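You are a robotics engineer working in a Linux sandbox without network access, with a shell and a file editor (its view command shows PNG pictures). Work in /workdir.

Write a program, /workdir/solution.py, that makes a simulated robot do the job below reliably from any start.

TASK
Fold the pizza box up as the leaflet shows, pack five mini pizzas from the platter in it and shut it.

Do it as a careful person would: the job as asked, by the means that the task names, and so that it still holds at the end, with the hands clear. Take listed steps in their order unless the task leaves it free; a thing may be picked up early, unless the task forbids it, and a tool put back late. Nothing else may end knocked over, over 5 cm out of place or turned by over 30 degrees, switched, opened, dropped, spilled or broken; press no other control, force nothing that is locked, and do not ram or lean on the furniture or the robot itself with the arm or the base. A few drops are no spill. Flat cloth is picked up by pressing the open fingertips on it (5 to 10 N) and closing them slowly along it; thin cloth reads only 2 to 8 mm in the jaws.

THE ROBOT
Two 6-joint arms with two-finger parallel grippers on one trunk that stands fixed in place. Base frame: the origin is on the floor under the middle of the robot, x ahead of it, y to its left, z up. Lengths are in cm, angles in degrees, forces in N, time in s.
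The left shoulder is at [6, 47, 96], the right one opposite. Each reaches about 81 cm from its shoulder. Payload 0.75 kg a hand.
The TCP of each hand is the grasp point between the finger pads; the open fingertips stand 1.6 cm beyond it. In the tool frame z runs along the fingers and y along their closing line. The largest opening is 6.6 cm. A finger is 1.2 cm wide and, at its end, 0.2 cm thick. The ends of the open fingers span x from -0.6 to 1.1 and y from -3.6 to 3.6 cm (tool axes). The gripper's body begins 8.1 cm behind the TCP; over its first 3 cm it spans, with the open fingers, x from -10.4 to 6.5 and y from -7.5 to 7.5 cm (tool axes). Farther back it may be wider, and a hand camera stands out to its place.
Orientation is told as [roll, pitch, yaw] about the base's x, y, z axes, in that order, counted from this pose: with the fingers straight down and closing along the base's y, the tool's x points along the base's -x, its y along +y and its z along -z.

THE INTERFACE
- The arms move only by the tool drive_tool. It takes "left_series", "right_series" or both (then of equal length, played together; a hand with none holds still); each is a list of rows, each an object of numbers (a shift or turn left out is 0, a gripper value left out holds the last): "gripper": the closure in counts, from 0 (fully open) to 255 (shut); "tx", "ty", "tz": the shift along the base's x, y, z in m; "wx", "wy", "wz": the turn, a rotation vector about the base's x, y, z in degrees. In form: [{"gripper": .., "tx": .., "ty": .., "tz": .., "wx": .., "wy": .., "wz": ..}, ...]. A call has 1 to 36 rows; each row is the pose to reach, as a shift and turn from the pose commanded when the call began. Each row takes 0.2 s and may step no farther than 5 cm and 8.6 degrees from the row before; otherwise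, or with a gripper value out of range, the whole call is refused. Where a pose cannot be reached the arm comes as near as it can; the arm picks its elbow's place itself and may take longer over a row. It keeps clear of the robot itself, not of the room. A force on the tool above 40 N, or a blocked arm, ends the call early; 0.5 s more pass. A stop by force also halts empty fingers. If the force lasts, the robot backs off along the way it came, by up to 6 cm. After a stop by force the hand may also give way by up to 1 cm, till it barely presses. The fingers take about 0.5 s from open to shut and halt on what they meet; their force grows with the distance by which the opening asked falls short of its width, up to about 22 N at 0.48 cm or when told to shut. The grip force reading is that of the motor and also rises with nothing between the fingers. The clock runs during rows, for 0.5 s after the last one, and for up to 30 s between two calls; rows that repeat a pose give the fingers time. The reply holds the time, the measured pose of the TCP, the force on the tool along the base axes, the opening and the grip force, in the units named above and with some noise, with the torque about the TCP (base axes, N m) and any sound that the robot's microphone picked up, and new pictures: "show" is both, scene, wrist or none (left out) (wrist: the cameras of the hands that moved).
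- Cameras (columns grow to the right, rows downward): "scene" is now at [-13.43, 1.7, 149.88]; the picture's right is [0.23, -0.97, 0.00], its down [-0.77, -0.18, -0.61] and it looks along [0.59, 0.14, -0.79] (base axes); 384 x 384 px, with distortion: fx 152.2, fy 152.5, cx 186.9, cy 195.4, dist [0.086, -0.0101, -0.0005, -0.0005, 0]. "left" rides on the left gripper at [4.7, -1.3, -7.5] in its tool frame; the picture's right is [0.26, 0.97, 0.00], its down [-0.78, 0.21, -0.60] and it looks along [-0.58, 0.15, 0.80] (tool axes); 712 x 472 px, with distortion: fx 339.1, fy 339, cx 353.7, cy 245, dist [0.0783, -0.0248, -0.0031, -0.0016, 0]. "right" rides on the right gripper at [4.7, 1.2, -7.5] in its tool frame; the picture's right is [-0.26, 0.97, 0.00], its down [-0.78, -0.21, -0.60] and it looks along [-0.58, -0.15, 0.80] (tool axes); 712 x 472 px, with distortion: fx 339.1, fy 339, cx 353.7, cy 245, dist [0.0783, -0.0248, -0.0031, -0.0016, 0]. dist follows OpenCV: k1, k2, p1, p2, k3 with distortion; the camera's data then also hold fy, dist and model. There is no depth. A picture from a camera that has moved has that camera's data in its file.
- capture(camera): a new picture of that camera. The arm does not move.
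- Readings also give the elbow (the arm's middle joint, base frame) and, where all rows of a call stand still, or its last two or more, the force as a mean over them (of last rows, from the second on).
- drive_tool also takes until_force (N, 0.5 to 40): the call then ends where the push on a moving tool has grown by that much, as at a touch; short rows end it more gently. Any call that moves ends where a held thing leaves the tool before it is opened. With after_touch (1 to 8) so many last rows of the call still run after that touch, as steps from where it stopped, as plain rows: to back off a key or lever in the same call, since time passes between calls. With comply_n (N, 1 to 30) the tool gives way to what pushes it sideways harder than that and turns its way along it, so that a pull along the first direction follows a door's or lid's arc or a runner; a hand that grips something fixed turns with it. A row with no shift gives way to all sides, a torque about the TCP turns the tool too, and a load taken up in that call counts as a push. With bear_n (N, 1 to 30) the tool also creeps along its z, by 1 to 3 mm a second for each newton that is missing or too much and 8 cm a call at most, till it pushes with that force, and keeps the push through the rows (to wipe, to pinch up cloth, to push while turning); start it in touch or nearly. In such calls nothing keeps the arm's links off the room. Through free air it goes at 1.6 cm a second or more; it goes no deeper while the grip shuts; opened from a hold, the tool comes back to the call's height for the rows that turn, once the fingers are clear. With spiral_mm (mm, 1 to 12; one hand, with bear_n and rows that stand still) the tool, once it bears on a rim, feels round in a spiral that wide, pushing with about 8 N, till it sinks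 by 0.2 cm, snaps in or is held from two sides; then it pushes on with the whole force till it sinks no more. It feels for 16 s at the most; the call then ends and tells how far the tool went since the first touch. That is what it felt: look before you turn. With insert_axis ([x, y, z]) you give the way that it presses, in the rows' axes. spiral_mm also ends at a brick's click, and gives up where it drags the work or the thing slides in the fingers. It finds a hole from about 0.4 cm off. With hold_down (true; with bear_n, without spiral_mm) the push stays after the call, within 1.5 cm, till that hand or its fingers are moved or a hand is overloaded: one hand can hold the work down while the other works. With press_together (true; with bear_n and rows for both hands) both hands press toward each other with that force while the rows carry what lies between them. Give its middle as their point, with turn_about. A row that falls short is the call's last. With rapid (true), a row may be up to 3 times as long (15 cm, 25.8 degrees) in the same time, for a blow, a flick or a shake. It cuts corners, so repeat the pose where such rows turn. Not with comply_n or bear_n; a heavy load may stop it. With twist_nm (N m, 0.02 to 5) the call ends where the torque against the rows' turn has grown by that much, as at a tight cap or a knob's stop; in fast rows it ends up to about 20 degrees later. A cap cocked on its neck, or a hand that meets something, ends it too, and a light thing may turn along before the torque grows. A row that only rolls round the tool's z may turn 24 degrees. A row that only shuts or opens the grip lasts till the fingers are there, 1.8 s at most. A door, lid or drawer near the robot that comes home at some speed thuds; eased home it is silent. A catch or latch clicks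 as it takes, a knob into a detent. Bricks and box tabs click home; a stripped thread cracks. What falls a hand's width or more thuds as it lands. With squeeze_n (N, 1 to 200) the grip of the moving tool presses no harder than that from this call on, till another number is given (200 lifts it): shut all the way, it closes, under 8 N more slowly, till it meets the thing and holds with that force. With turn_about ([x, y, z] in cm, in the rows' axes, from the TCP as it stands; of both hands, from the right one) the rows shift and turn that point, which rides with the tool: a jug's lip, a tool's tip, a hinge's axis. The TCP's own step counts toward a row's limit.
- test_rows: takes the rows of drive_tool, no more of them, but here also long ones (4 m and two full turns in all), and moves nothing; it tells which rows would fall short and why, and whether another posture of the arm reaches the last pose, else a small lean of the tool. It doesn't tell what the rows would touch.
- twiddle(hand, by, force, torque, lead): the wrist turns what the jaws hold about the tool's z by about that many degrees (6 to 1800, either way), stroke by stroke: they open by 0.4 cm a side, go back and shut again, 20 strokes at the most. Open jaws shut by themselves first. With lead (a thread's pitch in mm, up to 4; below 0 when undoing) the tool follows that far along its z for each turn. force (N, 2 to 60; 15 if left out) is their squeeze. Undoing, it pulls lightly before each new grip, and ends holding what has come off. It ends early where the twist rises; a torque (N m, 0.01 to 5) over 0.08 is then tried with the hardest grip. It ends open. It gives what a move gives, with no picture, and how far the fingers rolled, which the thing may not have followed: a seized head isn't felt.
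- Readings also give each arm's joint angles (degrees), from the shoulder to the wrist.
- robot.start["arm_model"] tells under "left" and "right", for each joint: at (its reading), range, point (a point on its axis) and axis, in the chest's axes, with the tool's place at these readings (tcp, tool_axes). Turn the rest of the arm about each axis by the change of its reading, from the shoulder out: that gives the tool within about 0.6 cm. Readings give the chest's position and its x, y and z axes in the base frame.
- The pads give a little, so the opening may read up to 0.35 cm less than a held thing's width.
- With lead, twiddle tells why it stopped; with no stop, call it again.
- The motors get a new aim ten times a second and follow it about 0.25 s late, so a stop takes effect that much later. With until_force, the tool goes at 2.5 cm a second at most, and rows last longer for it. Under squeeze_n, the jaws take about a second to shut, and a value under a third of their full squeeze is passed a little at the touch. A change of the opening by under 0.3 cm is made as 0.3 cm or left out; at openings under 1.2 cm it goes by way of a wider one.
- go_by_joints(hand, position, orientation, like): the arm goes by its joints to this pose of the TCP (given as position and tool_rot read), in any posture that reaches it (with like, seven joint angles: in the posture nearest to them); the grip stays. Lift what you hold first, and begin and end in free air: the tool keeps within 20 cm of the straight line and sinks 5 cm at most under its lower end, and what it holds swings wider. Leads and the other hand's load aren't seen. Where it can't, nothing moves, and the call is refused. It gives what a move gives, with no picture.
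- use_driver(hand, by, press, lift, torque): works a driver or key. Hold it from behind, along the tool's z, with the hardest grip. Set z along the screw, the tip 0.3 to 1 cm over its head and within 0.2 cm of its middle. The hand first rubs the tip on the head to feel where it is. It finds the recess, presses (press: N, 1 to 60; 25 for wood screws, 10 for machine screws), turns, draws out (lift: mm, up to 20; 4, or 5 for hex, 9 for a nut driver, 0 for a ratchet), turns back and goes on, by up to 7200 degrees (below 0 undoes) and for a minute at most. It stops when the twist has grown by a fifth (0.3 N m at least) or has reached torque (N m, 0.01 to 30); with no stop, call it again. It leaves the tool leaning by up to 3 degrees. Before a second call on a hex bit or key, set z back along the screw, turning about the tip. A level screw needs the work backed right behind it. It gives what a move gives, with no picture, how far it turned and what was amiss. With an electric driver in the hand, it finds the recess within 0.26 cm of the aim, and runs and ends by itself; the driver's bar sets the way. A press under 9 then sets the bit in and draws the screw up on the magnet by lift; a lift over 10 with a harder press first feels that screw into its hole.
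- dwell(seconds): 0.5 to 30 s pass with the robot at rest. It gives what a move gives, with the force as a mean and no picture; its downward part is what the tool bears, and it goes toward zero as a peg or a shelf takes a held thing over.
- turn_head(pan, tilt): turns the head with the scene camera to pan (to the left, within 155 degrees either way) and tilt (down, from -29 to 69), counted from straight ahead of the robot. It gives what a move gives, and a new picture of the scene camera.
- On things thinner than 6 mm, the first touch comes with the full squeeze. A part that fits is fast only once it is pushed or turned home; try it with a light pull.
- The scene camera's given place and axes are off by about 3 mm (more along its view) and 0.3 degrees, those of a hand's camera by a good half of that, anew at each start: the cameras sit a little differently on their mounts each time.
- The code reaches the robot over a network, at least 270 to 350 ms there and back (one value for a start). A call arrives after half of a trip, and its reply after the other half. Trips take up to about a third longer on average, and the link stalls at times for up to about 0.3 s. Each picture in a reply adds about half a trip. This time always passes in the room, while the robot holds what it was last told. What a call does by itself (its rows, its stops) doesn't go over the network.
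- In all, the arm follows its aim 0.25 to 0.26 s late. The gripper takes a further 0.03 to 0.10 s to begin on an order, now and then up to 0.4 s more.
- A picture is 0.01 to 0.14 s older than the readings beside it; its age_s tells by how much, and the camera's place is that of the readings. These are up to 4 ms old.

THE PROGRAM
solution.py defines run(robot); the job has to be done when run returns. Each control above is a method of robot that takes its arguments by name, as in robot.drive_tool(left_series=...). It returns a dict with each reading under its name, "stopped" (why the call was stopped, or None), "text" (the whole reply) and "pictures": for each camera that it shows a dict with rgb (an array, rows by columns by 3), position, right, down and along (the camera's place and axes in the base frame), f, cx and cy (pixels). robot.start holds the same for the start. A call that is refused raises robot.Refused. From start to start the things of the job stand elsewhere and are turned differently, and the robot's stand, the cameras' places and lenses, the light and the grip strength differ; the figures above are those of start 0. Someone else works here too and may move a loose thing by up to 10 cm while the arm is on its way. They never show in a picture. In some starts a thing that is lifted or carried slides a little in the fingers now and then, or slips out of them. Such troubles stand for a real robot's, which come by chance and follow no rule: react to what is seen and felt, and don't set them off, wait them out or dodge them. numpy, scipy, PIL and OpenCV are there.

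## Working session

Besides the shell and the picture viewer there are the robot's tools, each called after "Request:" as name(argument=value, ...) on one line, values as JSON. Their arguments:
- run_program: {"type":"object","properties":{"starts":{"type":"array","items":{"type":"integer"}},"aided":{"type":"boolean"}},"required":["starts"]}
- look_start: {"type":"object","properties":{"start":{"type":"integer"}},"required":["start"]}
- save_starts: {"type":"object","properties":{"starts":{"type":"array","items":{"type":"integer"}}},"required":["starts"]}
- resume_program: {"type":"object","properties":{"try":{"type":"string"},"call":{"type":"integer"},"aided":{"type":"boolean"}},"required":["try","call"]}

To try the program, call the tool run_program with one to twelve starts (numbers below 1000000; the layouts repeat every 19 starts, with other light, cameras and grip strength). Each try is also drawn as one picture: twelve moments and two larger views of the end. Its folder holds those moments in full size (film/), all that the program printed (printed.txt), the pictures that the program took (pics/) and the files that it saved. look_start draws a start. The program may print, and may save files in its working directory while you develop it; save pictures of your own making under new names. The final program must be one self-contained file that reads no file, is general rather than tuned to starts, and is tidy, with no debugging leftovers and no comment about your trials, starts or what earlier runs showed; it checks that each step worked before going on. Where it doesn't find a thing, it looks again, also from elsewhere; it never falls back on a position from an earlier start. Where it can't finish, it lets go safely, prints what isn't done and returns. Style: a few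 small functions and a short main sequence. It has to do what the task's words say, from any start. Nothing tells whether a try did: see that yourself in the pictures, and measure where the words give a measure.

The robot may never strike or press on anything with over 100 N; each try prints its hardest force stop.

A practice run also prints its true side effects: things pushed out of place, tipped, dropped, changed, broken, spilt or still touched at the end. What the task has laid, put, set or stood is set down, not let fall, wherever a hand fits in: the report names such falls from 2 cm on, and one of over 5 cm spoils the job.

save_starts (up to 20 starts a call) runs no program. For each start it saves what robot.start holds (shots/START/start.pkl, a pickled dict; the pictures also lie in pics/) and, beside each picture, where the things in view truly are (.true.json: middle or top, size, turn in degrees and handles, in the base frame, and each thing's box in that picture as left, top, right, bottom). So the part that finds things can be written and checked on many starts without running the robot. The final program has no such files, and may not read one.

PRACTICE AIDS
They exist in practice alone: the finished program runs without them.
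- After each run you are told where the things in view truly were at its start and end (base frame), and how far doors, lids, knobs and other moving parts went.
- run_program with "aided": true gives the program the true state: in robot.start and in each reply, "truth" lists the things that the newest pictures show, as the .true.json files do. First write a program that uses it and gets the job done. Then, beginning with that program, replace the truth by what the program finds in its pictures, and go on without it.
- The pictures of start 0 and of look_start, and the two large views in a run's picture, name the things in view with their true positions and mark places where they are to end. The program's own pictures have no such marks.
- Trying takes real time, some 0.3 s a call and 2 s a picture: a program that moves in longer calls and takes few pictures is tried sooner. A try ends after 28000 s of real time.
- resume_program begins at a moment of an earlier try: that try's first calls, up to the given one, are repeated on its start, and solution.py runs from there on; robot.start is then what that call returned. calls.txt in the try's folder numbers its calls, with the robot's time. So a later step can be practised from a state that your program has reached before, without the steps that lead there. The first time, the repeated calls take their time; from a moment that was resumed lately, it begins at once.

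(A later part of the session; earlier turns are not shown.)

Request:
run_program(starts=[55,41,49,16,43,34,37,7,26,64], aided=true)

```text
start 55: the program ran to its end; ended at 1465 s after 614 calls; force stops 15, the hardest at 49 N; side effects: none; picture: runs/070_start55/film.png
truly, at the start (base frame, cm): pizza box middle [35.2, 9.3, 74.1], turned -4.0 degrees; mini pizza middle [54.0, -25.3, 76.0], turned -166.0 degrees; pizza box inside top [35.2, 9.4, 74.3], turned -4.0 degrees; mini pizza middle [45.5, -25.8, 76.0], turned 54.0 degrees; mini pizza middle [37.0, -26.3, 76.0], turned -86.0 degrees; mini pizza middle [50.3, -33.9, 76.0], turned 124.0 degrees; mini pizza middle [41.7, -34.5, 76.0], turned -16.0 degrees; pizza box front wall middle [34.2, -3.3, 74.1], turned to -0.0 degrees (shut 90.0, open 0.0); pizza box wall top middle [34.0, -6.0, 74.1], turned to 0.0 degrees (shut 90.0, open 0.0); pizza box left front ear middle [22.2, -2.6, 74.1], turned to -0.0 degrees (shut 90.0, open 0.0); platter middle [45.8, -30.0, 74.6], turned -86.0 degrees; pizza box inner wall middle [33.8, -8.7, 74.1], turned to 0.0 degrees (shut 90.0, open 0.0); pizza box left side middle [23.1, 10.2, 74.1], turned to 0.0 degrees (shut 90.0, open 0.0); pizza box right front ear middle [46.2, -4.3, 74.1], turned to -0.0 degrees (shut 90.0, open 0.0); pizza box right side middle [47.2, 8.4, 74.1], turned to 0.0 degrees (shut 90.0, open 0.0); pizza box back wall middle [36.1, 21.8, 74.1], turned to -0.0 degrees (shut 90.0, open 0.0)
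truly, at the end (base frame, cm): pizza box middle [41.9, 4.0, 74.2], turned -1.0 degrees; mini pizza middle [54.0, -25.3, 76.0], turned -166.0 degrees; mini pizza middle [45.5, -25.8, 76.0], turned 54.0 degrees; mini pizza middle [37.0, -26.3, 76.0], turned -86.0 degrees; mini pizza middle [50.3, -33.9, 76.0], turned 124.0 degrees; mini pizza middle [41.7, -34.5, 76.0], turned -16.0 degrees; pizza box lid middle [42.4, 28.6, 74.2], turned to 0.0 degrees (shut 90.0, open 0.0); platter middle [45.8, -30.0, 74.6], turned -86.0 degrees; pizza box lid flap middle [42.6, 40.2, 74.2], turned to 0.6 degrees (shut 90.0, open 0.0); pizza box back wall middle [42.1, 16.6, 74.2], turned to -0.0 degrees (shut 90.0, open 0.0); pizza box inner wall middle [41.5, -14.0, 74.2], turned to -0.0 degrees (shut 90.0, open 0.0); pizza box right lid wing middle [53.4, 28.7, 74.2], turned to -0.0 degrees (shut 90.0, open 0.0); pizza box wall top middle [41.6, -11.3, 74.2], turned to 0.1 degrees (shut 90.0, open 0.0); pizza box front wall middle [41.6, -8.6, 74.2], turned to -0.0 degrees (shut 90.0, open 0.0); pizza box right back ear middle [54.2, 16.3, 74.2], turned to 0.0 degrees (shut 90.0, open 0.0)
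truly, parts that move: pizza box front wall turns from 90 (shut) to 0 (open) degrees: -0 at the start, -0 to -0 on the way, -0 at the end; pizza box wall top turns from 90 (shut) to 0 (open) degrees: 0 at the start, 0 to 0.1 on the way, 0.1 at the end; pizza box left front ear turns from 90 (shut) to 0 (open) degrees: -0 at the start, -0 to -0 on the way, 0 at the end; pizza box inner wall turns from 90 (shut) to 0 (open) degrees: 0 at the start, 0 to 0 on the way, -0 at the end; pizza box left side turns from 90 (shut) to 0 (open) degrees: 0 at the start, 0 to 0 on the way, 0 at the end; pizza box right front ear turns from 90 (shut) to 0 (open) degrees: -0 at the start, -0 to 0.1 on the way, 0.1 at the end; pizza box right side turns from 90 (shut) to 0 (open) degrees: 0 at the start, 0 to 0 on the way, 0 at the end; pizza box back wall turns from 90 (shut) to 0 (open) degrees: -0 at the start, -0.1 to 0.1 on the way, -0 at the end
END [41.9  4.  -1. ] wing- 1 lid 0 be- 0 flap 1 back -0 inner -0 wing+ -0 fe- 0

start 41: the program ran to its end; ended at 1159 s after 484 calls; force stops 13, the hardest at 52 N; side effects: none; picture: runs/070_start41/film.png
truly, at the start (base frame, cm): pizza box middle [45.9, 6.6, 74.1], turned 10.0 degrees; mini pizza middle [47.8, -23.2, 76.0], turned 46.0 degrees; pizza box inside top [45.9, 6.8, 74.3], turned 10.0 degrees; mini pizza middle [42.9, -31.3, 76.0], turned -24.0 degrees; mini pizza middle [51.5, -31.9, 76.0], turned 116.0 degrees; mini pizza middle [56.3, -23.8, 76.0], turned -174.0 degrees; mini pizza middle [39.3, -22.6, 76.0], turned -94.0 degrees; pizza box left side middle [34.1, 4.5, 74.1], turned to 0.0 degrees (shut 90.0, open 0.0); platter middle [47.5, -27.4, 74.6], turned -94.0 degrees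; pizza box left back ear middle [32.0, 16.9, 74.1], turned to 0.0 degrees (shut 90.0, open 0.0); pizza box left front ear middle [36.2, -8.0, 74.1], turned to -0.0 degrees (shut 90.0, open 0.0); pizza box back wall middle [43.8, 19.0, 74.1], turned to -0.0 degrees (shut 90.0, open 0.0); pizza box front wall middle [48.1, -5.8, 74.1], turned to -0.0 degrees (shut 90.0, open 0.0); pizza box wall top middle [48.5, -8.5, 74.1], turned to 0.0 degrees (shut 90.0, open 0.0); pizza box inner wall middle [49.0, -11.2, 74.1], turned to 0.0 degrees (shut 90.0, open 0.0); pizza box right side middle [57.8, 8.6, 74.1], turned to 0.0 degrees (shut 90.0, open 0.0)
truly, at the end (base frame, cm): pizza box middle [48.9, 4.6, 74.2], turned -14.0 degrees; mini pizza middle [47.8, -23.2, 76.0], turned 46.0 degrees; mini pizza middle [42.9, -31.3, 76.0], turned -24.0 degrees; mini pizza middle [51.5, -31.9, 76.0], turned 116.0 degrees; mini pizza middle [56.3, -23.8, 76.0], turned -174.0 degrees; mini pizza middle [39.3, -22.6, 76.0], turned -94.0 degrees; platter middle [47.5, -27.4, 74.6], turned -94.0 degrees; pizza box inner wall middle [44.6, -12.9, 74.2], turned to 0.0 degrees (shut 90.0, open 0.0); pizza box lid middle [54.7, 28.5, 74.2], turned to 0.0 degrees (shut 90.0, open 0.0); pizza box left side middle [37.1, 7.5, 74.2], turned to 0.0 degrees (shut 90.0, open 0.0); pizza box wall top middle [45.2, -10.3, 74.2], turned to 0.0 degrees (shut 90.0, open 0.0); pizza box back wall middle [51.9, 16.8, 74.2], turned to -0.0 degrees (shut 90.0, open 0.0); pizza box left front ear middle [34.1, -4.9, 74.2], turned to 0.0 degrees (shut 90.0, open 0.0); pizza box lid flap middle [57.5, 39.8, 74.2], turned to 0.6 degrees (shut 90.0, open 0.0); pizza box front wall middle [45.9, -7.6,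 74.2], turned to -0.0 degrees (shut 90.0, open 0.0)
truly, parts that move: pizza box left side turns from 90 (shut) to 0 (open) degrees: 0 at the start, 0 to 0 on the way, 0 at the end; pizza box left back ear turns from 90 (shut) to 0 (open) degrees: 0 at the start, 0 to 0.1 on the way, 0.1 at the end; pizza box left front ear turns from 90 (shut) to 0 (open) degrees: -0 at the start, -0 to -0 on the way, 0 at the end; pizza box back wall turns from 90 (shut) to 0 (open) degrees: -0 at the start, -0.1 to 0.1 on the way, -0 at the end; pizza box front wall turns from 90 (shut) to 0 (open) degrees: -0 at the start, -0 to -0 on the way, -0 at the end; pizza box wall top turns from 90 (shut) to 0 (open) degrees: 0 at the start, 0 to 0.1 on the way, 0 at the end; pizza box inner wall turns from 90 (shut) to 0 (open) degrees: 0 at the start, 0 to 0 on the way, 0 at the end; pizza box right side turns from 90 (shut) to 0 (open) degrees: 0 at the start, 0 to 0 on the way, 0 at the end
END [ 48.9   4.6 -14. ] wing- -0 be- 0 inner 0 lid 0 side- 0 top 0 back -0 fe- 0

start 49: the program ran to its end; ended at 1483 s after 637 calls; force stops 11, the hardest at 55 N; side effects: none; picture: runs/070_start49/film.png
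truly, at the start (base frame, cm): pizza box middle [45.9, 2.0, 74.1], turned -3.0 degrees; mini pizza middle [39.9, -24.4, 76.0], turned -97.0 degrees; pizza box inside top [45.9, 2.2, 74.3], turned -3.0 degrees; mini pizza middle [35.0, -40.7, 76.0], turned -17.0 degrees; mini pizza middle [37.5, -32.6, 76.0], turned 123.0 degrees; mini pizza middle [46.8, -30.8, 76.0], turned -167.0 degrees; mini pizza middle [44.3, -39.1, 76.0], turned 53.0 degrees; pizza box left side middle [33.8, 2.7, 74.1], turned to 0.0 degrees (shut 90.0, open 0.0); pizza box left front ear middle [33.1, -10.0, 74.1], turned to -0.0 degrees (shut 90.0, open 0.0); platter middle [41.5, -33.8, 74.6], turned -17.0 degrees; pizza box left back ear middle [34.6, 15.2, 74.1], turned to 0.0 degrees (shut 90.0, open 0.0); pizza box front wall middle [45.1, -10.5, 74.1], turned to -0.0 degrees (shut 90.0, open 0.0); pizza box wall top middle [44.9, -13.3, 74.1], turned to -0.0 degrees (shut 90.0, open 0.0); pizza box inner wall middle [44.8, -16.0, 74.1], turned to 0.0 degrees (shut 90.0, open 0.0); pizza box back wall middle [46.6, 14.6, 74.1], turned to -0.0 degrees (shut 90.0, open 0.0); pizza box right side middle [57.9, 1.3, 74.1], turned to 0.0 degrees (shut 90.0, open 0.0)
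truly, at the end (base frame, cm): pizza box middle [31.2, 1.5, 74.2], turned 24.0 degrees; mini pizza middle [39.9, -24.4, 76.0], turned -97.0 degrees; mini pizza middle [35.0, -40.7, 76.0], turned -17.0 degrees; mini pizza middle [37.5, -32.6, 76.0], turned 123.0 degrees; mini pizza middle [46.8, -30.8, 76.0], turned -167.0 degrees; mini pizza middle [44.3, -39.1, 76.0], turned 53.0 degrees; pizza box right lid wing middle [31.1, 28.8, 74.2], turned to 1.0 degrees (shut 90.0, open 0.0); platter middle [41.5, -33.8, 74.6], turned -17.0 degrees; pizza box lid middle [21.1, 24.0, 74.1], turned to 0.0 degrees (shut 90.0, open 0.0); pizza box right back ear middle [37.1, 17.8, 74.2], turned to 0.1 degrees (shut 90.0, open 0.0); pizza box back wall middle [26.1, 13.0, 74.2], turned to -0.0 degrees (shut 90.0, open 0.0); pizza box inner wall middle [38.5, -14.9, 74.2], turned to -0.0 degrees (shut 90.0, open 0.0); pizza box wall top middle [37.4, -12.5, 74.2], turned to 0.1 degrees (shut 90.0, open 0.0); pizza box front wall middle [36.3, -10.0, 74.2], turned to -0.0 degrees (shut 90.0, open 0.0); pizza box right side middle [42.2, 6.4, 74.2], turned to 0.0 degrees (shut 90.0, open 0.0); pizza box right front ear middle [47.4, -5.2, 74.2], turned to 0.0 degrees (shut 90.0, open 0.0)
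truly, parts that move: pizza box left side turns from 90 (shut) to 0 (open) degrees: 0 at the start, 0 to 0.1 on the way, 0 at the end; pizza box left front ear turns from 90 (shut) to 0 (open) degrees: -0 at the start, -0 to -0 on the way, 0 at the end; pizza box left back ear turns from 90 (shut) to 0 (open) degrees: 0 at the start, 0 to 0.1 on the way, 0 at the end; pizza box front wall turns from 90 (shut) to 0 (open) degrees: -0 at the start, -0 to -0 on the way, -0 at the end; pizza box wall top turns from 90 (shut) to 0 (open) degrees: -0 at the start, -0 to 0.2 on the way, 0.1 at the end; pizza box inner wall turns from 90 (shut) to 0 (open) degrees: 0 at the start, 0 to 0 on the way, -0 at the end; pizza box back wall turns from 90 (shut) to 0 (open) degrees: -0 at the start, -0.1 to -0 on the way, -0 at the end; pizza box right side turns from 90 (shut) to 0 (open) degrees: 0 at the start, 0 to 0.1 on the way, 0 at the end
END [31.2  1.5 24. ] wing+ 1 lid 0 flap 1 be+ 0 fe- 0 back -0 inner -0 top 0

start 16: the program ran to its end; ended at 1285 s after 570 calls; force stops 9, the hardest at 56 N; side effects: none; picture: runs/070_start16/film.png
truly, at the start (base frame, cm): pizza box middle [34.3, 5.0, 74.1], turned 2.0 degrees; mini pizza middle [49.1, -42.9, 76.0], turned 113.0 degrees; pizza box inside top [34.3, 5.2, 74.3], turned 2.0 degrees; mini pizza middle [40.0, -40.6, 76.0], turned 43.0 degrees; mini pizza middle [45.3, -26.3, 76.0], turned -167.0 degrees; mini pizza middle [47.2, -34.6, 76.0], turned -27.0 degrees; mini pizza middle [38.1, -32.3, 76.0], turned -97.0 degrees; pizza box front wall middle [34.9, -7.5, 74.1], turned to -0.0 degrees (shut 90.0, open 0.0); pizza box wall top middle [35.0, -10.3, 74.1], turned to -0.0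 degrees (shut 90.0, open 0.0); platter middle [43.1, -35.5, 74.6], turned -167.0 degrees; pizza box inner wall middle [35.1, -12.9, 74.1], turned to 0.0 degrees (shut 90.0, open 0.0); pizza box right side middle [46.4, 5.6, 74.1], turned to 0.0 degrees (shut 90.0, open 0.0); pizza box right front ear middle [46.9, -7.2, 74.1], turned to -0.0 degrees (shut 90.0, open 0.0); pizza box left side middle [22.3, 4.5, 74.1], turned to 0.0 degrees (shut 90.0, open 0.0); pizza box left front ear middle [22.8, -8.2, 74.1], turned to -0.0 degrees (shut 90.0, open 0.0); pizza box back wall middle [33.8, 17.6, 74.1], turned to -0.0 degrees (shut 90.0, open 0.0)
truly, at the end (base frame, cm): pizza box middle [35.2, 4.0, 74.2], turned 10.0 degrees; mini pizza middle [49.1, -42.9, 76.0], turned 113.0 degrees; mini pizza middle [40.0, -40.6, 76.0], turned 43.0 degrees; mini pizza middle [45.3, -26.3, 76.0], turned -167.0 degrees; mini pizza middle [47.2, -34.6, 76.0], turned -27.0 degrees; mini pizza middle [38.1, -32.3, 76.0], turned -97.0 degrees; pizza box lid middle [30.8, 28.2, 74.1], turned to 0.0 degrees (shut 90.0, open 0.0); pizza box lid flap middle [28.7, 39.6, 74.2], turned to 0.6 degrees (shut 90.0, open 0.0); pizza box right lid wing middle [41.7, 30.5, 74.2], turned to 1.1 degrees (shut 90.0, open 0.0); platter middle [43.1, -35.5, 74.6], turned -167.0 degrees; pizza box back wall middle [33.0, 16.3, 74.2], turned to -0.0 degrees (shut 90.0, open 0.0); pizza box inner wall middle [38.5, -13.7, 74.2], turned to -0.0 degrees (shut 90.0, open 0.0); pizza box right back ear middle [44.8, 18.4, 74.2], turned to 0.1 degrees (shut 90.0, open 0.0); pizza box wall top middle [38.0, -11.1, 74.2], turned to 0.0 degrees (shut 90.0, open 0.0); pizza box front wall middle [37.5, -8.4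, 74.2], turned to 0.0 degrees (shut 90.0, open 0.0); pizza box right side middle [47.1, 6.1, 74.2], turned to 0.1 degrees (shut 90.0, open 0.0)
truly, parts that move: pizza box front wall turns from 90 (shut) to 0 (open) degrees: -0 at the start, -0 to 0.1 on the way, 0 at the end; pizza box wall top turns from 90 (shut) to 0 (open) degrees: -0 at the start, -0 to 0.1 on the way, 0 at the end; pizza box inner wall turns from 90 (shut) to 0 (open) degrees: 0 at the start, 0 to 0 on the way, -0 at the end; pizza box right side turns from 90 (shut) to 0 (open) degrees: 0 at the start, 0 to 0.1 on the way, 0.1 at the end; pizza box right front ear turns from 90 (shut) to 0 (open) degrees: -0 at the start, -0 to 0.1 on the way, 0.1 at the end; pizza box left side turns from 90 (shut) to 0 (open) degrees: 0 at the start, 0 to 0.1 on the way, 0.1 at the end; pizza box left front ear turns from 90 (shut) to 0 (open) degrees: -0 at the start, -0 to -0 on the way, 0 at the end; pizza box back wall turns from 90 (shut) to 0 (open) degrees: -0 at the start, -0.1 to 0.1 on the way, -0 at the end
END [35.2  4.  10. ] lid 0 flap 1 wing- 0 wing+ 1 back -0 be- 0 inner -0 be+ 0

start 43: the program ran to its end; ended at 1496 s after 617 calls; force stops 18, the hardest at 55 N; side effects: none; picture: runs/070_start43/film.png
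truly, at the start (base frame, cm): pizza box middle [41.7, 12.0, 74.1], turned -5.0 degrees; mini pizza middle [52.1, -33.6, 76.0], turned 131.0 degrees; pizza box inside top [41.7, 12.2, 74.3], turned -5.0 degrees; mini pizza middle [43.7, -35.2, 76.0], turned -9.0 degrees; mini pizza middle [46.3, -26.2, 76.0], turned 61.0 degrees; mini pizza middle [38.0, -27.8, 76.0], turned -79.0 degrees; mini pizza middle [54.7, -24.6, 76.0], turned -159.0 degrees; pizza box front wall middle [40.6, -0.5, 74.1], turned to -0.0 degrees (shut 90.0, open 0.0); pizza box left front ear middle [28.6, 0.4, 74.1], turned to -0.0 degrees (shut 90.0, open 0.0); pizza box wall top middle [40.4, -3.3, 74.1], turned to 0.0 degrees (shut 90.0, open 0.0); pizza box left side middle [29.7, 13.1, 74.1], turned to 0.0 degrees (shut 90.0, open 0.0); platter middle [47.1, -30.3, 74.6], turned -79.0 degrees; pizza box inner wall middle [40.1, -5.9, 74.1], turned to 0.0 degrees (shut 90.0, open 0.0); pizza box right front ear middle [52.6, -1.7, 74.1], turned to -0.0 degrees (shut 90.0, open 0.0); pizza box right side middle [53.7, 10.9, 74.1], turned to 0.0 degrees (shut 90.0, open 0.0); pizza box back wall middle [42.8, 24.5, 74.1], turned to -0.0 degrees (shut 90.0, open 0.0)
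truly, at the end (base frame, cm): pizza box middle [43.8, 4.4, 74.2], turned -4.0 degrees; mini pizza middle [52.1, -33.6, 76.0], turned 131.0 degrees; mini pizza middle [43.7, -35.2, 76.0], turned -9.0 degrees; mini pizza middle [46.3, -26.2, 76.0], turned 61.0 degrees; mini pizza middle [38.0, -27.8, 76.0], turned -79.0 degrees; mini pizza middle [54.7, -24.6, 76.0], turned -159.0 degrees; pizza box lid middle [45.5, 29.0, 74.2], turned to -0.1 degrees (shut 90.0, open 0.0); platter middle [47.1, -30.3, 74.6], turned -79.0 degrees; pizza box lid flap middle [46.3, 40.6, 74.2], turned to 0.7 degrees (shut 90.0, open 0.0); pizza box back wall middle [44.7, 17.0, 74.2], turned to 0.1 degrees (shut 90.0, open 0.0); pizza box inner wall middle [42.6, -13.5, 74.2], turned to -0.0 degrees (shut 90.0, open 0.0); pizza box left front ear middle [30.9, -7.5, 74.2], turned to 0.0 degrees (shut 90.0, open 0.0); pizza box wall top middle [42.8, -10.9, 74.2], turned to 0.1 degrees (shut 90.0, open 0.0); pizza box right lid wing middle [56.6, 28.6, 74.2], turned to -0.1 degrees (shut 90.0, open 0.0); pizza box left side middle [31.8, 5.2, 74.2], turned to 0.1 degrees (shut 90.0, open 0.0); pizza box front wall middle [43.0, -8.1, 74.2], turned to -0.0 degrees (shut 90.0, open 0.0)
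truly, parts that move: pizza box front wall turns from 90 (shut) to 0 (open) degrees: -0 at the start, -0 to -0 on the way, -0 at the end; pizza box left front ear turns from 90 (shut) to 0 (open) degrees: -0 at the start, -0 to -0 on the way, 0 at the end; pizza box wall top turns from 90 (shut) to 0 (open) degrees: 0 at the start, 0 to 0.1 on the way, 0.1 at the end; pizza box left side turns from 90 (shut) to 0 (open) degrees: 0 at the start, 0 to 0.1 on the way, 0.1 at the end; pizza box inner wall turns from 90 (shut) to 0 (open) degrees: 0 at the start, 0 to 0 on the way, -0 at the end; pizza box right front ear turns from 90 (shut) to 0 (open) degrees: -0 at the start, -0 to -0 on the way, 0 at the end; pizza box right side turns from 90 (shut) to 0 (open) degrees: 0 at the start, 0 to 0.1 on the way, 0 at the end; pizza box back wall turns from 90 (shut) to 0 (open) degrees: -0 at the start, -0.1 to 0.1 on the way, 0.1 at the end
END [43.8  4.4 -4. ] wing- 0 be- 0 lid -0 flap 1 back 0 inner -0 fe- 0 top 0

start 34: the program ran to its end; ended at 1598 s after 677 calls; force stops 22, the hardest at 58 N; side effects: none; picture: runs/070_start34/film.png
truly, at the start (base frame, cm): pizza box middle [36.1, 2.5, 74.1], turned -1.0 degrees; mini pizza middle [52.4, -38.0, 76.0], turned 131.0 degrees; pizza box inside top [36.1, 2.6, 74.3], turned -1.0 degrees; mini pizza middle [43.6, -23.4, 76.0], turned -149.0 degrees; mini pizza middle [43.0, -38.7, 76.0], turned 61.0 degrees; mini pizza middle [48.0, -30.7, 76.0], turned -9.0 degrees; mini pizza middle [38.6, -31.3, 76.0], turned -79.0 degrees; pizza box left side middle [24.1, 2.6, 74.1], turned to 0.0 degrees (shut 90.0, open 0.0); pizza box left front ear middle [23.9, -10.1, 74.1], turned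 to -0.0 degrees (shut 90.0, open 0.0); pizza box front wall middle [36.0, -10.1, 74.1], turned to -0.0 degrees (shut 90.0, open 0.0); pizza box wall top middle [35.9, -12.8, 74.1], turned to 0.0 degrees (shut 90.0, open 0.0); pizza box inner wall middle [35.9, -15.5, 74.1], turned to 0.0 degrees (shut 90.0, open 0.0); pizza box left back ear middle [24.3, 15.2, 74.1], turned to 0.0 degrees (shut 90.0, open 0.0); pizza box back wall middle [36.3, 15.1, 74.1], turned to -0.0 degrees (shut 90.0, open 0.0); pizza box right side middle [48.2, 2.3, 74.1], turned to 0.0 degrees (shut 90.0, open 0.0); pizza box right front ear middle [48.0, -10.4, 74.1], turned to -0.0 degrees (shut 90.0, open 0.0)
truly, at the end (base frame, cm): pizza box middle [38.0, 3.2, 74.2], turned 11.0 degrees; mini pizza middle [52.4, -38.0, 76.0], turned 131.0 degrees; mini pizza middle [43.6, -23.4, 76.0], turned -149.0 degrees; mini pizza middle [43.0, -38.7, 76.0], turned 61.0 degrees; mini pizza middle [48.0, -30.7, 76.0], turned -9.0 degrees; mini pizza middle [38.6, -31.3, 76.0], turned -79.0 degrees; pizza box lid middle [33.2, 27.4, 74.1], turned to 0.0 degrees (shut 90.0, open 0.0); pizza box lid flap middle [30.9, 38.8, 74.2], turned to 0.4 degrees (shut 90.0, open 0.0); platter middle [44.4, -32.9, 74.6], turned -149.0 degrees; pizza box right lid wing middle [44.0, 29.9, 74.2], turned to 0.1 degrees (shut 90.0, open 0.0); pizza box back wall middle [35.6, 15.6, 74.2], turned to -0.0 degrees (shut 90.0, open 0.0); pizza box left front ear middle [28.7, -11.6, 74.2], turned to 0.0 degrees (shut 90.0, open 0.0); pizza box inner wall middle [41.6, -14.4, 74.2], turned to -0.0 degrees (shut 90.0, open 0.0); pizza box right back ear middle [47.4, 17.9, 74.2], turned to 0.1 degrees (shut 90.0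, open 0.0); pizza box wall top middle [41.1, -11.8, 74.2], turned to 0.1 degrees (shut 90.0, open 0.0); pizza box front wall middle [40.5, -9.1, 74.2], turned to -0.0 degrees (shut 90.0, open 0.0)
truly, parts that move: pizza box left side turns from 90 (shut) to 0 (open) degrees: 0 at the start, 0 to 0.1 on the way, 0 at the end; pizza box left front ear turns from 90 (shut) to 0 (open) degrees: -0 at the start, -0 to -0 on the way, 0 at the end; pizza box front wall turns from 90 (shut) to 0 (open) degrees: -0 at the start, -0 to 0.2 on the way, -0 at the end; pizza box wall top turns from 90 (shut) to 0 (open) degrees: 0 at the start, 0 to 0.1 on the way, 0.1 at the end; pizza box inner wall turns from 90 (shut) to 0 (open) degrees: 0 at the start, 0 to 0 on the way, -0 at the end; pizza box left back ear turns from 90 (shut) to 0 (open) degrees: 0 at the start, 0 to 0.1 on the way, 0 at the end; pizza box back wall turns from 90 (shut) to 0 (open) degrees: -0 at the start, -0.1 to 0.1 on the way, -0 at the end; pizza box right side turns from 90 (shut) to 0 (open) degrees: 0 at the start, 0 to 0.1 on the way, 0.1 at the end
END [38.   3.2 11. ] lid 0 flap 0 wing- 0 wing+ 0 back -0 be- 0 fe- 0 inner -0

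start 37: the program ran to its end; ended at 1510 s after 642 calls; force stops 18, the hardest at 57 N; side effects: none; picture: runs/070_start37/film.png
truly, at the start (base frame, cm): pizza box middle [42.4, 7.4, 74.1], turned -22.0 degrees; mini pizza middle [36.7, -35.2, 76.0], turned 106.0 degrees; pizza box inside top [42.5, 7.6, 74.3], turned -22.0 degrees; mini pizza middle [41.3, -43.4, 76.0], turned 36.0 degrees; mini pizza middle [41.5, -28.1, 76.0], turned -114.0 degrees; mini pizza middle [46.1, -36.3, 76.0], turned 176.0 degrees; mini pizza middle [32.0, -42.2, 76.0], turned -34.0 degrees; pizza box left front ear middle [26.5, 0.0, 74.1], turned to -0.0 degrees (shut 90.0, open 0.0); pizza box wall top middle [36.8, -6.8, 74.1], turned to 0.0 degrees (shut 90.0, open 0.0); pizza box inner wall middle [35.8, -9.3, 74.1], turned to 0.0 degrees (shut 90.0, open 0.0); pizza box front wall middle [37.8, -4.3, 74.1], turned to -0.0 degrees (shut 90.0, open 0.0); pizza box left side middle [31.2, 11.9, 74.1], turned to 0.0 degrees (shut 90.0, open 0.0); pizza box right front ear middle [49.0, -8.8, 74.1], turned to -0.0 degrees (shut 90.0, open 0.0); pizza box right side middle [53.7, 3.0, 74.1], turned to 0.0 degrees (shut 90.0, open 0.0); pizza box left back ear middle [35.8, 23.5, 74.1], turned to 0.0 degrees (shut 90.0, open 0.0); platter middle [40.2, -37.5, 74.6], turned -34.0 degrees
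truly, at the end (base frame, cm): pizza box middle [36.2, 2.4, 74.2], turned 15.0 degrees; mini pizza middle [36.7, -35.2, 76.0], turned 106.0 degrees; mini pizza middle [41.3, -43.4, 76.0], turned 36.0 degrees; mini pizza middle [41.5, -28.1, 76.0], turned -114.0 degrees; mini pizza middle [46.1, -36.3, 76.0], turned 176.0 degrees; mini pizza middle [32.0, -42.2, 76.0], turned -34.0 degrees; pizza box lid flap middle [27.1, 37.5, 74.2], turned to 0.6 degrees (shut 90.0, open 0.0); pizza box lid middle [30.0, 26.2, 74.1], turned to 0.0 degrees (shut 90.0, open 0.0); platter middle [40.2, -37.5, 74.6], turned -34.0 degrees; pizza box right lid wing middle [40.6, 29.3, 74.2], turned to 0.1 degrees (shut 90.0, open 0.0); pizza box back wall middle [33.0, 14.6, 74.2], turned to -0.0 degrees (shut 90.0, open 0.0); pizza box inner wall middle [40.8, -15.0, 74.2], turned to 0.0 degrees (shut 90.0, open 0.0); pizza box right back ear middle [44.7, 17.6, 74.2], turned to 0.0 degrees (shut 90.0, open 0.0); pizza box wall top middle [40.1, -12.4, 74.2], turned to 0.0 degrees (shut 90.0, open 0.0); pizza box front wall middle [39.4, -9.8, 74.2], turned to -0.0 degrees (shut 90.0, open 0.0); pizza box right side middle [47.9, 5.4, 74.2], turned to 0.1 degrees (shut 90.0, open 0.0)
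truly, parts that move: pizza box left front ear turns from 90 (shut) to 0 (open) degrees: -0 at the start, -0 to -0 on the way, 0 at the end; pizza box wall top turns from 90 (shut) to 0 (open) degrees: 0 at the start, 0 to 0 on the way, 0 at the end; pizza box inner wall turns from 90 (shut) to 0 (open) degrees: 0 at the start, 0 to 0 on the way, 0 at the end; pizza box front wall turns from 90 (shut) to 0 (open) degrees: -0 at the start, -0 to -0 on the way, -0 at the end; pizza box left side turns from 90 (shut) to 0 (open) degrees: 0 at the start, 0 to 0.1 on the way, 0 at the end; pizza box right front ear turns from 90 (shut) to 0 (open) degrees: -0 at the start, -0 to -0 on the way, 0 at the end; pizza box right side turns from 90 (shut) to 0 (open) degrees: 0 at the start, 0 to 0.1 on the way, 0.1 at the end; pizza box left back ear turns from 90 (shut) to 0 (open) degrees: 0 at the start, 0 to 0.1 on the way, 0.1 at the end
END [36.2  2.4 15. ] flap 1 lid 0 wing+ 0 wing- 0 back -0 fe- 0 inner 0 be+ 0

start 7: the program ran to its end; ended at 572 s after 194 calls; force stops 0; side effects: none; picture: runs/070_start7/film.png
truly, at the start (base frame, cm): pizza box middle [30.2, 18.2, 74.1], turned -175.0 degrees; mini pizza middle [36.9, -29.5, 76.0], turned -63.0 degrees; pizza box inside top [30.2, 18.0, 74.3], turned -175.0 degrees; mini pizza middle [32.2, -37.6, 76.0], turned 7.0 degrees; mini pizza middle [45.5, -29.9, 76.0], turned 157.0 degrees; mini pizza middle [49.2, -38.6, 76.0], turned 87.0 degrees; mini pizza middle [40.7, -38.1, 76.0], turned -133.0 degrees; pizza box back wall middle [31.2, 5.6, 74.1], turned to -0.0 degrees (shut 90.0, open 0.0); pizza box lid middle [32.2, -6.4, 74.1], turned to 0.0 degrees (shut 90.0, open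 0.0); pizza box right lid wing middle [21.2, -7.6, 74.1], turned to 0.0 degrees (shut 90.0, open 0.0); pizza box left back ear middle [43.2, 6.7, 74.1], turned to 0.0 degrees (shut 90.0, open 0.0); pizza box left lid wing middle [43.3, -5.8, 74.1], turned to 0.0 degrees (shut 90.0, open 0.0); pizza box right side middle [18.1, 17.2, 74.1], turned to 0.0 degrees (shut 90.0, open 0.0); pizza box lid flap middle [33.1, -17.9, 74.1], turned to 0.0 degrees (shut 90.0, open 0.0); platter middle [40.9, -33.9, 74.6], turned 87.0 degrees; pizza box left side middle [42.2, 19.2, 74.1], turned to 0.0 degrees (shut 90.0, open 0.0)
truly, at the end (base frame, cm): pizza box middle [41.7, 5.7, 74.1], turned 1.0 degrees; mini pizza middle [36.9, -29.5, 76.0], turned -63.0 degrees; pizza box inside top [41.7, 5.8, 74.3], turned 1.0 degrees; mini pizza middle [32.2, -37.6, 76.0], turned 7.0 degrees; mini pizza middle [45.5, -29.9, 76.0], turned 157.0 degrees; mini pizza middle [49.2, -38.6, 76.0], turned 87.0 degrees; mini pizza middle [40.7, -38.1, 76.0], turned -133.0 degrees; platter middle [40.9, -33.9, 74.6], turned 87.0 degrees; pizza box lid middle [41.4, 30.3, 74.2], turned to -0.0 degrees (shut 90.0, open 0.0); pizza box back wall middle [41.5, 18.2, 74.2], turned to 0.0 degrees (shut 90.0, open 0.0); pizza box right lid wing middle [52.5, 30.7, 74.2], turned to 0.0 degrees (shut 90.0, open 0.0); pizza box inner wall middle [41.9, -12.3, 74.2], turned to 0.0 degrees (shut 90.0, open 0.0); pizza box left front ear middle [29.8, -7.2, 74.2], turned to 0.0 degrees (shut 90.0, open 0.0); pizza box wall top middle [41.8, -9.7, 74.2], turned to -0.0 degrees (shut 90.0, open 0.0); pizza box left side middle [29.6, 5.5, 74.2], turned to 0.0 degrees (shut 90.0, open 0.0); pizza box right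 back ear middle [53.6, 18.3, 74.2], turned to 0.1 degrees (shut 90.0, open 0.0)
truly, parts that move: pizza box back wall turns from 90 (shut) to 0 (open) degrees: -0 at the start, -0.4 to -0 on the way, 0 at the end; pizza box lid turns from 90 (shut) to 0 (open) degrees: 0 at the start, 0 to 0.1 on the way, -0 at the end; pizza box right lid wing turns from 90 (shut) to 0 (open) degrees: 0 at the start, 0 to 0.1 on the way, 0 at the end; pizza box left back ear turns from 90 (shut) to 0 (open) degrees: 0 at the start, 0 to 0.1 on the way, 0.1 at the end; pizza box left lid wing turns from 90 (shut) to 0 (open) degrees: 0 at the start, 0 to 0.1 on the way, 0.1 at the end; pizza box right side turns from 90 (shut) to 0 (open) degrees: 0 at the start, 0 to 0.1 on the way, 0 at the end; pizza box lid flap turns from 90 (shut) to 0 (open) degrees: 0 at the start, 0 to 0.1 on the way, 0 at the end; pizza box left side turns from 90 (shut) to 0 (open) degrees: 0 at the start, 0 to 0 on the way, 0 at the end
END [41.7  5.7  1. ] wing- 0 lid -0 be- 0 flap 0 back 0 wing+ 0 inner 0 fe- 0

start 26: the program ran to its end; ended at 649 s after 227 calls; force stops 0; side effects: none; picture: runs/070_start26/film.png
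truly, at the start (base frame, cm): pizza box middle [30.2, 18.2, 74.1], turned -175.0 degrees; mini pizza middle [36.9, -29.5, 76.0], turned -63.0 degrees; pizza box inside top [30.2, 18.0, 74.3], turned -175.0 degrees; mini pizza middle [32.2, -37.6, 76.0], turned 7.0 degrees; mini pizza middle [45.5, -29.9, 76.0], turned 157.0 degrees; mini pizza middle [49.2, -38.6, 76.0], turned 87.0 degrees; mini pizza middle [40.7, -38.1, 76.0], turned -133.0 degrees; pizza box lid middle [32.2, -6.4, 74.1], turned to 0.0 degrees (shut 90.0, open 0.0); pizza box back wall middle [31.2, 5.6, 74.1], turned to -0.0 degrees (shut 90.0, open 0.0); pizza box right lid wing middle [21.2, -7.6, 74.1], turned to 0.0 degrees (shut 90.0, open 0.0); pizza box left lid wing middle [43.3, -5.8, 74.1], turned to 0.0 degrees (shut 90.0, open 0.0); platter middle [40.9, -33.9, 74.6], turned 87.0 degrees; pizza box left back ear middle [43.2, 6.7, 74.1], turned to 0.0 degrees (shut 90.0, open 0.0); pizza box lid flap middle [33.1, -17.9, 74.1], turned to 0.0 degrees (shut 90.0, open 0.0); pizza box right side middle [18.1, 17.2, 74.1], turned to 0.0 degrees (shut 90.0, open 0.0); pizza box left side middle [42.2, 19.2, 74.1], turned to 0.0 degrees (shut 90.0, open 0.0)
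truly, at the end (base frame, cm): pizza box middle [41.0, 5.9, 74.2], turned 2.0 degrees; mini pizza middle [36.9, -29.5, 76.0], turned -63.0 degrees; pizza box inside top [41.0, 6.1, 74.3], turned 2.0 degrees; mini pizza middle [32.2, -37.6, 76.0], turned 7.0 degrees; mini pizza middle [45.5, -29.9, 76.0], turned 157.0 degrees; mini pizza middle [49.2, -38.6, 76.0], turned 87.0 degrees; mini pizza middle [40.7, -38.1, 76.0], turned -133.0 degrees; pizza box lid middle [40.3, 30.5, 74.1], turned to -0.0 degrees (shut 90.0, open 0.0); platter middle [40.9, -33.9, 74.6], turned 87.0 degrees; pizza box back wall middle [40.6, 18.5, 74.2], turned to -0.0 degrees (shut 90.0, open 0.0); pizza box right lid wing middle [51.4, 31.2, 74.2], turned to 0.0 degrees (shut 90.0, open 0.0); pizza box inner wall middle [41.5, -12.1, 74.2], turned to 0.0 degrees (shut 90.0, open 0.0); pizza box left front ear middle [29.3, -7.2, 74.2], turned to 0.0 degrees (shut 90.0, open 0.0); pizza box wall top middle [41.4, -9.4, 74.2], turned to -0.0 degrees (shut 90.0, open 0.0); pizza box right back ear middle [52.7, 18.8, 74.2], turned to 0.1 degrees (shut 90.0, open 0.0); pizza box left side middle [28.9, 5.6, 74.2], turned to 0.1 degrees (shut 90.0, open 0.0)
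truly, parts that move: pizza box lid turns from 90 (shut) to 0 (open) degrees: 0 at the start, 0 to 0.1 on the way, -0 at the end; pizza box back wall turns from 90 (shut) to 0 (open) degrees: -0 at the start, -0.3 to 0.1 on the way, -0 at the end; pizza box right lid wing turns from 90 (shut) to 0 (open) degrees: 0 at the start, 0 to 0.1 on the way, 0 at the end; pizza box left lid wing turns from 90 (shut) to 0 (open) degrees: 0 at the start, 0 to 0.1 on the way, 0.1 at the end; pizza box left back ear turns from 90 (shut) to 0 (open) degrees: 0 at the start, 0 to 0.1 on the way, 0.1 at the end; pizza box lid flap turns from 90 (shut) to 0 (open) degrees: 0 at the start, 0 to 0.3 on the way, 0.2 at the end; pizza box right side turns from 90 (shut) to 0 (open) degrees: 0 at the start, 0 to 0.1 on the way, 0 at the end; pizza box left side turns from 90 (shut) to 0 (open) degrees: 0 at the start, 0 to 0.1 on the way, 0.1 at the end
END [41.   5.9  2. ] wing- 0 lid -0 be- 0 flap 0 back -0 wing+ 0 inner 0 fe- 0

start 64: the program ran to its end; ended at 640 s after 223 calls; force stops 0; side effects: none; picture: runs/070_start64/film.png
truly, at the start (base frame, cm): pizza box middle [30.2, 18.2, 74.1], turned -175.0 degrees; mini pizza middle [36.9, -29.5, 76.0], turned -63.0 degrees; pizza box inside top [30.2, 18.0, 74.3], turned -175.0 degrees; mini pizza middle [32.2, -37.6, 76.0], turned 7.0 degrees; mini pizza middle [45.5, -29.9, 76.0], turned 157.0 degrees; mini pizza middle [49.2, -38.6, 76.0], turned 87.0 degrees; mini pizza middle [40.7, -38.1, 76.0], turned -133.0 degrees; pizza box back wall middle [31.2, 5.6, 74.1], turned to -0.0 degrees (shut 90.0, open 0.0); pizza box lid middle [32.2, -6.4, 74.1], turned to 0.0 degrees (shut 90.0, open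 0.0); pizza box left back ear middle [43.2, 6.7, 74.1], turned to 0.0 degrees (shut 90.0, open 0.0); pizza box left lid wing middle [43.3, -5.8, 74.1], turned to 0.0 degrees (shut 90.0, open 0.0); pizza box right lid wing middle [21.2, -7.6, 74.1], turned to 0.0 degrees (shut 90.0, open 0.0); pizza box left side middle [42.2, 19.2, 74.1], turned to 0.0 degrees (shut 90.0, open 0.0); pizza box lid flap middle [33.1, -17.9, 74.1], turned to 0.0 degrees (shut 90.0, open 0.0); platter middle [40.9, -33.9, 74.6], turned 87.0 degrees; pizza box front wall middle [29.1, 30.7, 74.1], turned to -0.0 degrees (shut 90.0, open 0.0)
truly, at the end (base frame, cm): pizza box middle [41.7, 5.6, 74.1], turned 0.0 degrees; mini pizza middle [36.9, -29.5, 76.0], turned -63.0 degrees; pizza box inside top [41.7, 5.8, 74.3], turned 0.0 degrees; mini pizza middle [32.2, -37.6, 76.0], turned 7.0 degrees; mini pizza middle [45.5, -29.9, 76.0], turned 157.0 degrees; mini pizza middle [49.2, -38.6, 76.0], turned 87.0 degrees; mini pizza middle [40.7, -38.1, 76.0], turned -133.0 degrees; platter middle [40.9, -33.9, 74.6], turned 87.0 degrees; pizza box lid middle [41.6, 30.2, 74.1], turned to -0.0 degrees (shut 90.0, open 0.0); pizza box back wall middle [41.6, 18.2, 74.2], turned to 0.0 degrees (shut 90.0, open 0.0); pizza box right lid wing middle [52.6, 30.6, 74.2], turned to 0.0 degrees (shut 90.0, open 0.0); pizza box inner wall middle [41.9, -12.4, 74.2], turned to 0.0 degrees (shut 90.0, open 0.0); pizza box left front ear middle [29.8, -7.2, 74.2], turned to 0.0 degrees (shut 90.0, open 0.0); pizza box wall top middle [41.9, -9.7, 74.2], turned to -0.0 degrees (shut 90.0, open 0.0); pizza box left side middle [29.7, 5.5, 74.2], turned to 0.1 degrees (shut 90.0, open 0.0); pizza box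 right back ear middle [53.7, 18.2, 74.2], turned to 0.1 degrees (shut 90.0, open 0.0)
truly, parts that move: pizza box back wall turns from 90 (shut) to 0 (open) degrees: -0 at the start, -0.3 to -0 on the way, 0 at the end; pizza box lid turns from 90 (shut) to 0 (open) degrees: 0 at the start, 0 to 0.2 on the way, -0 at the end; pizza box left back ear turns from 90 (shut) to 0 (open) degrees: 0 at the start, 0 to 0.1 on the way, 0 at the end; pizza box left lid wing turns from 90 (shut) to 0 (open) degrees: 0 at the start, 0 to 0.1 on the way, 0.1 at the end; pizza box right lid wing turns from 90 (shut) to 0 (open) degrees: 0 at the start, 0 to 0.1 on the way, 0 at the end; pizza box left side turns from 90 (shut) to 0 (open) degrees: 0 at the start, 0 to 0.1 on the way, 0.1 at the end; pizza box lid flap turns from 90 (shut) to 0 (open) degrees: 0 at the start, 0 to 0.1 on the way, 0 at the end; pizza box front wall turns from 90 (shut) to 0 (open) degrees: -0 at the start, -0.3 to -0 on the way, 0 at the end
END [41.7  5.6  0. ] wing- 0 lid -0 be- 0 flap 0 back 0 wing+ 0 inner 0 fe- 0
```

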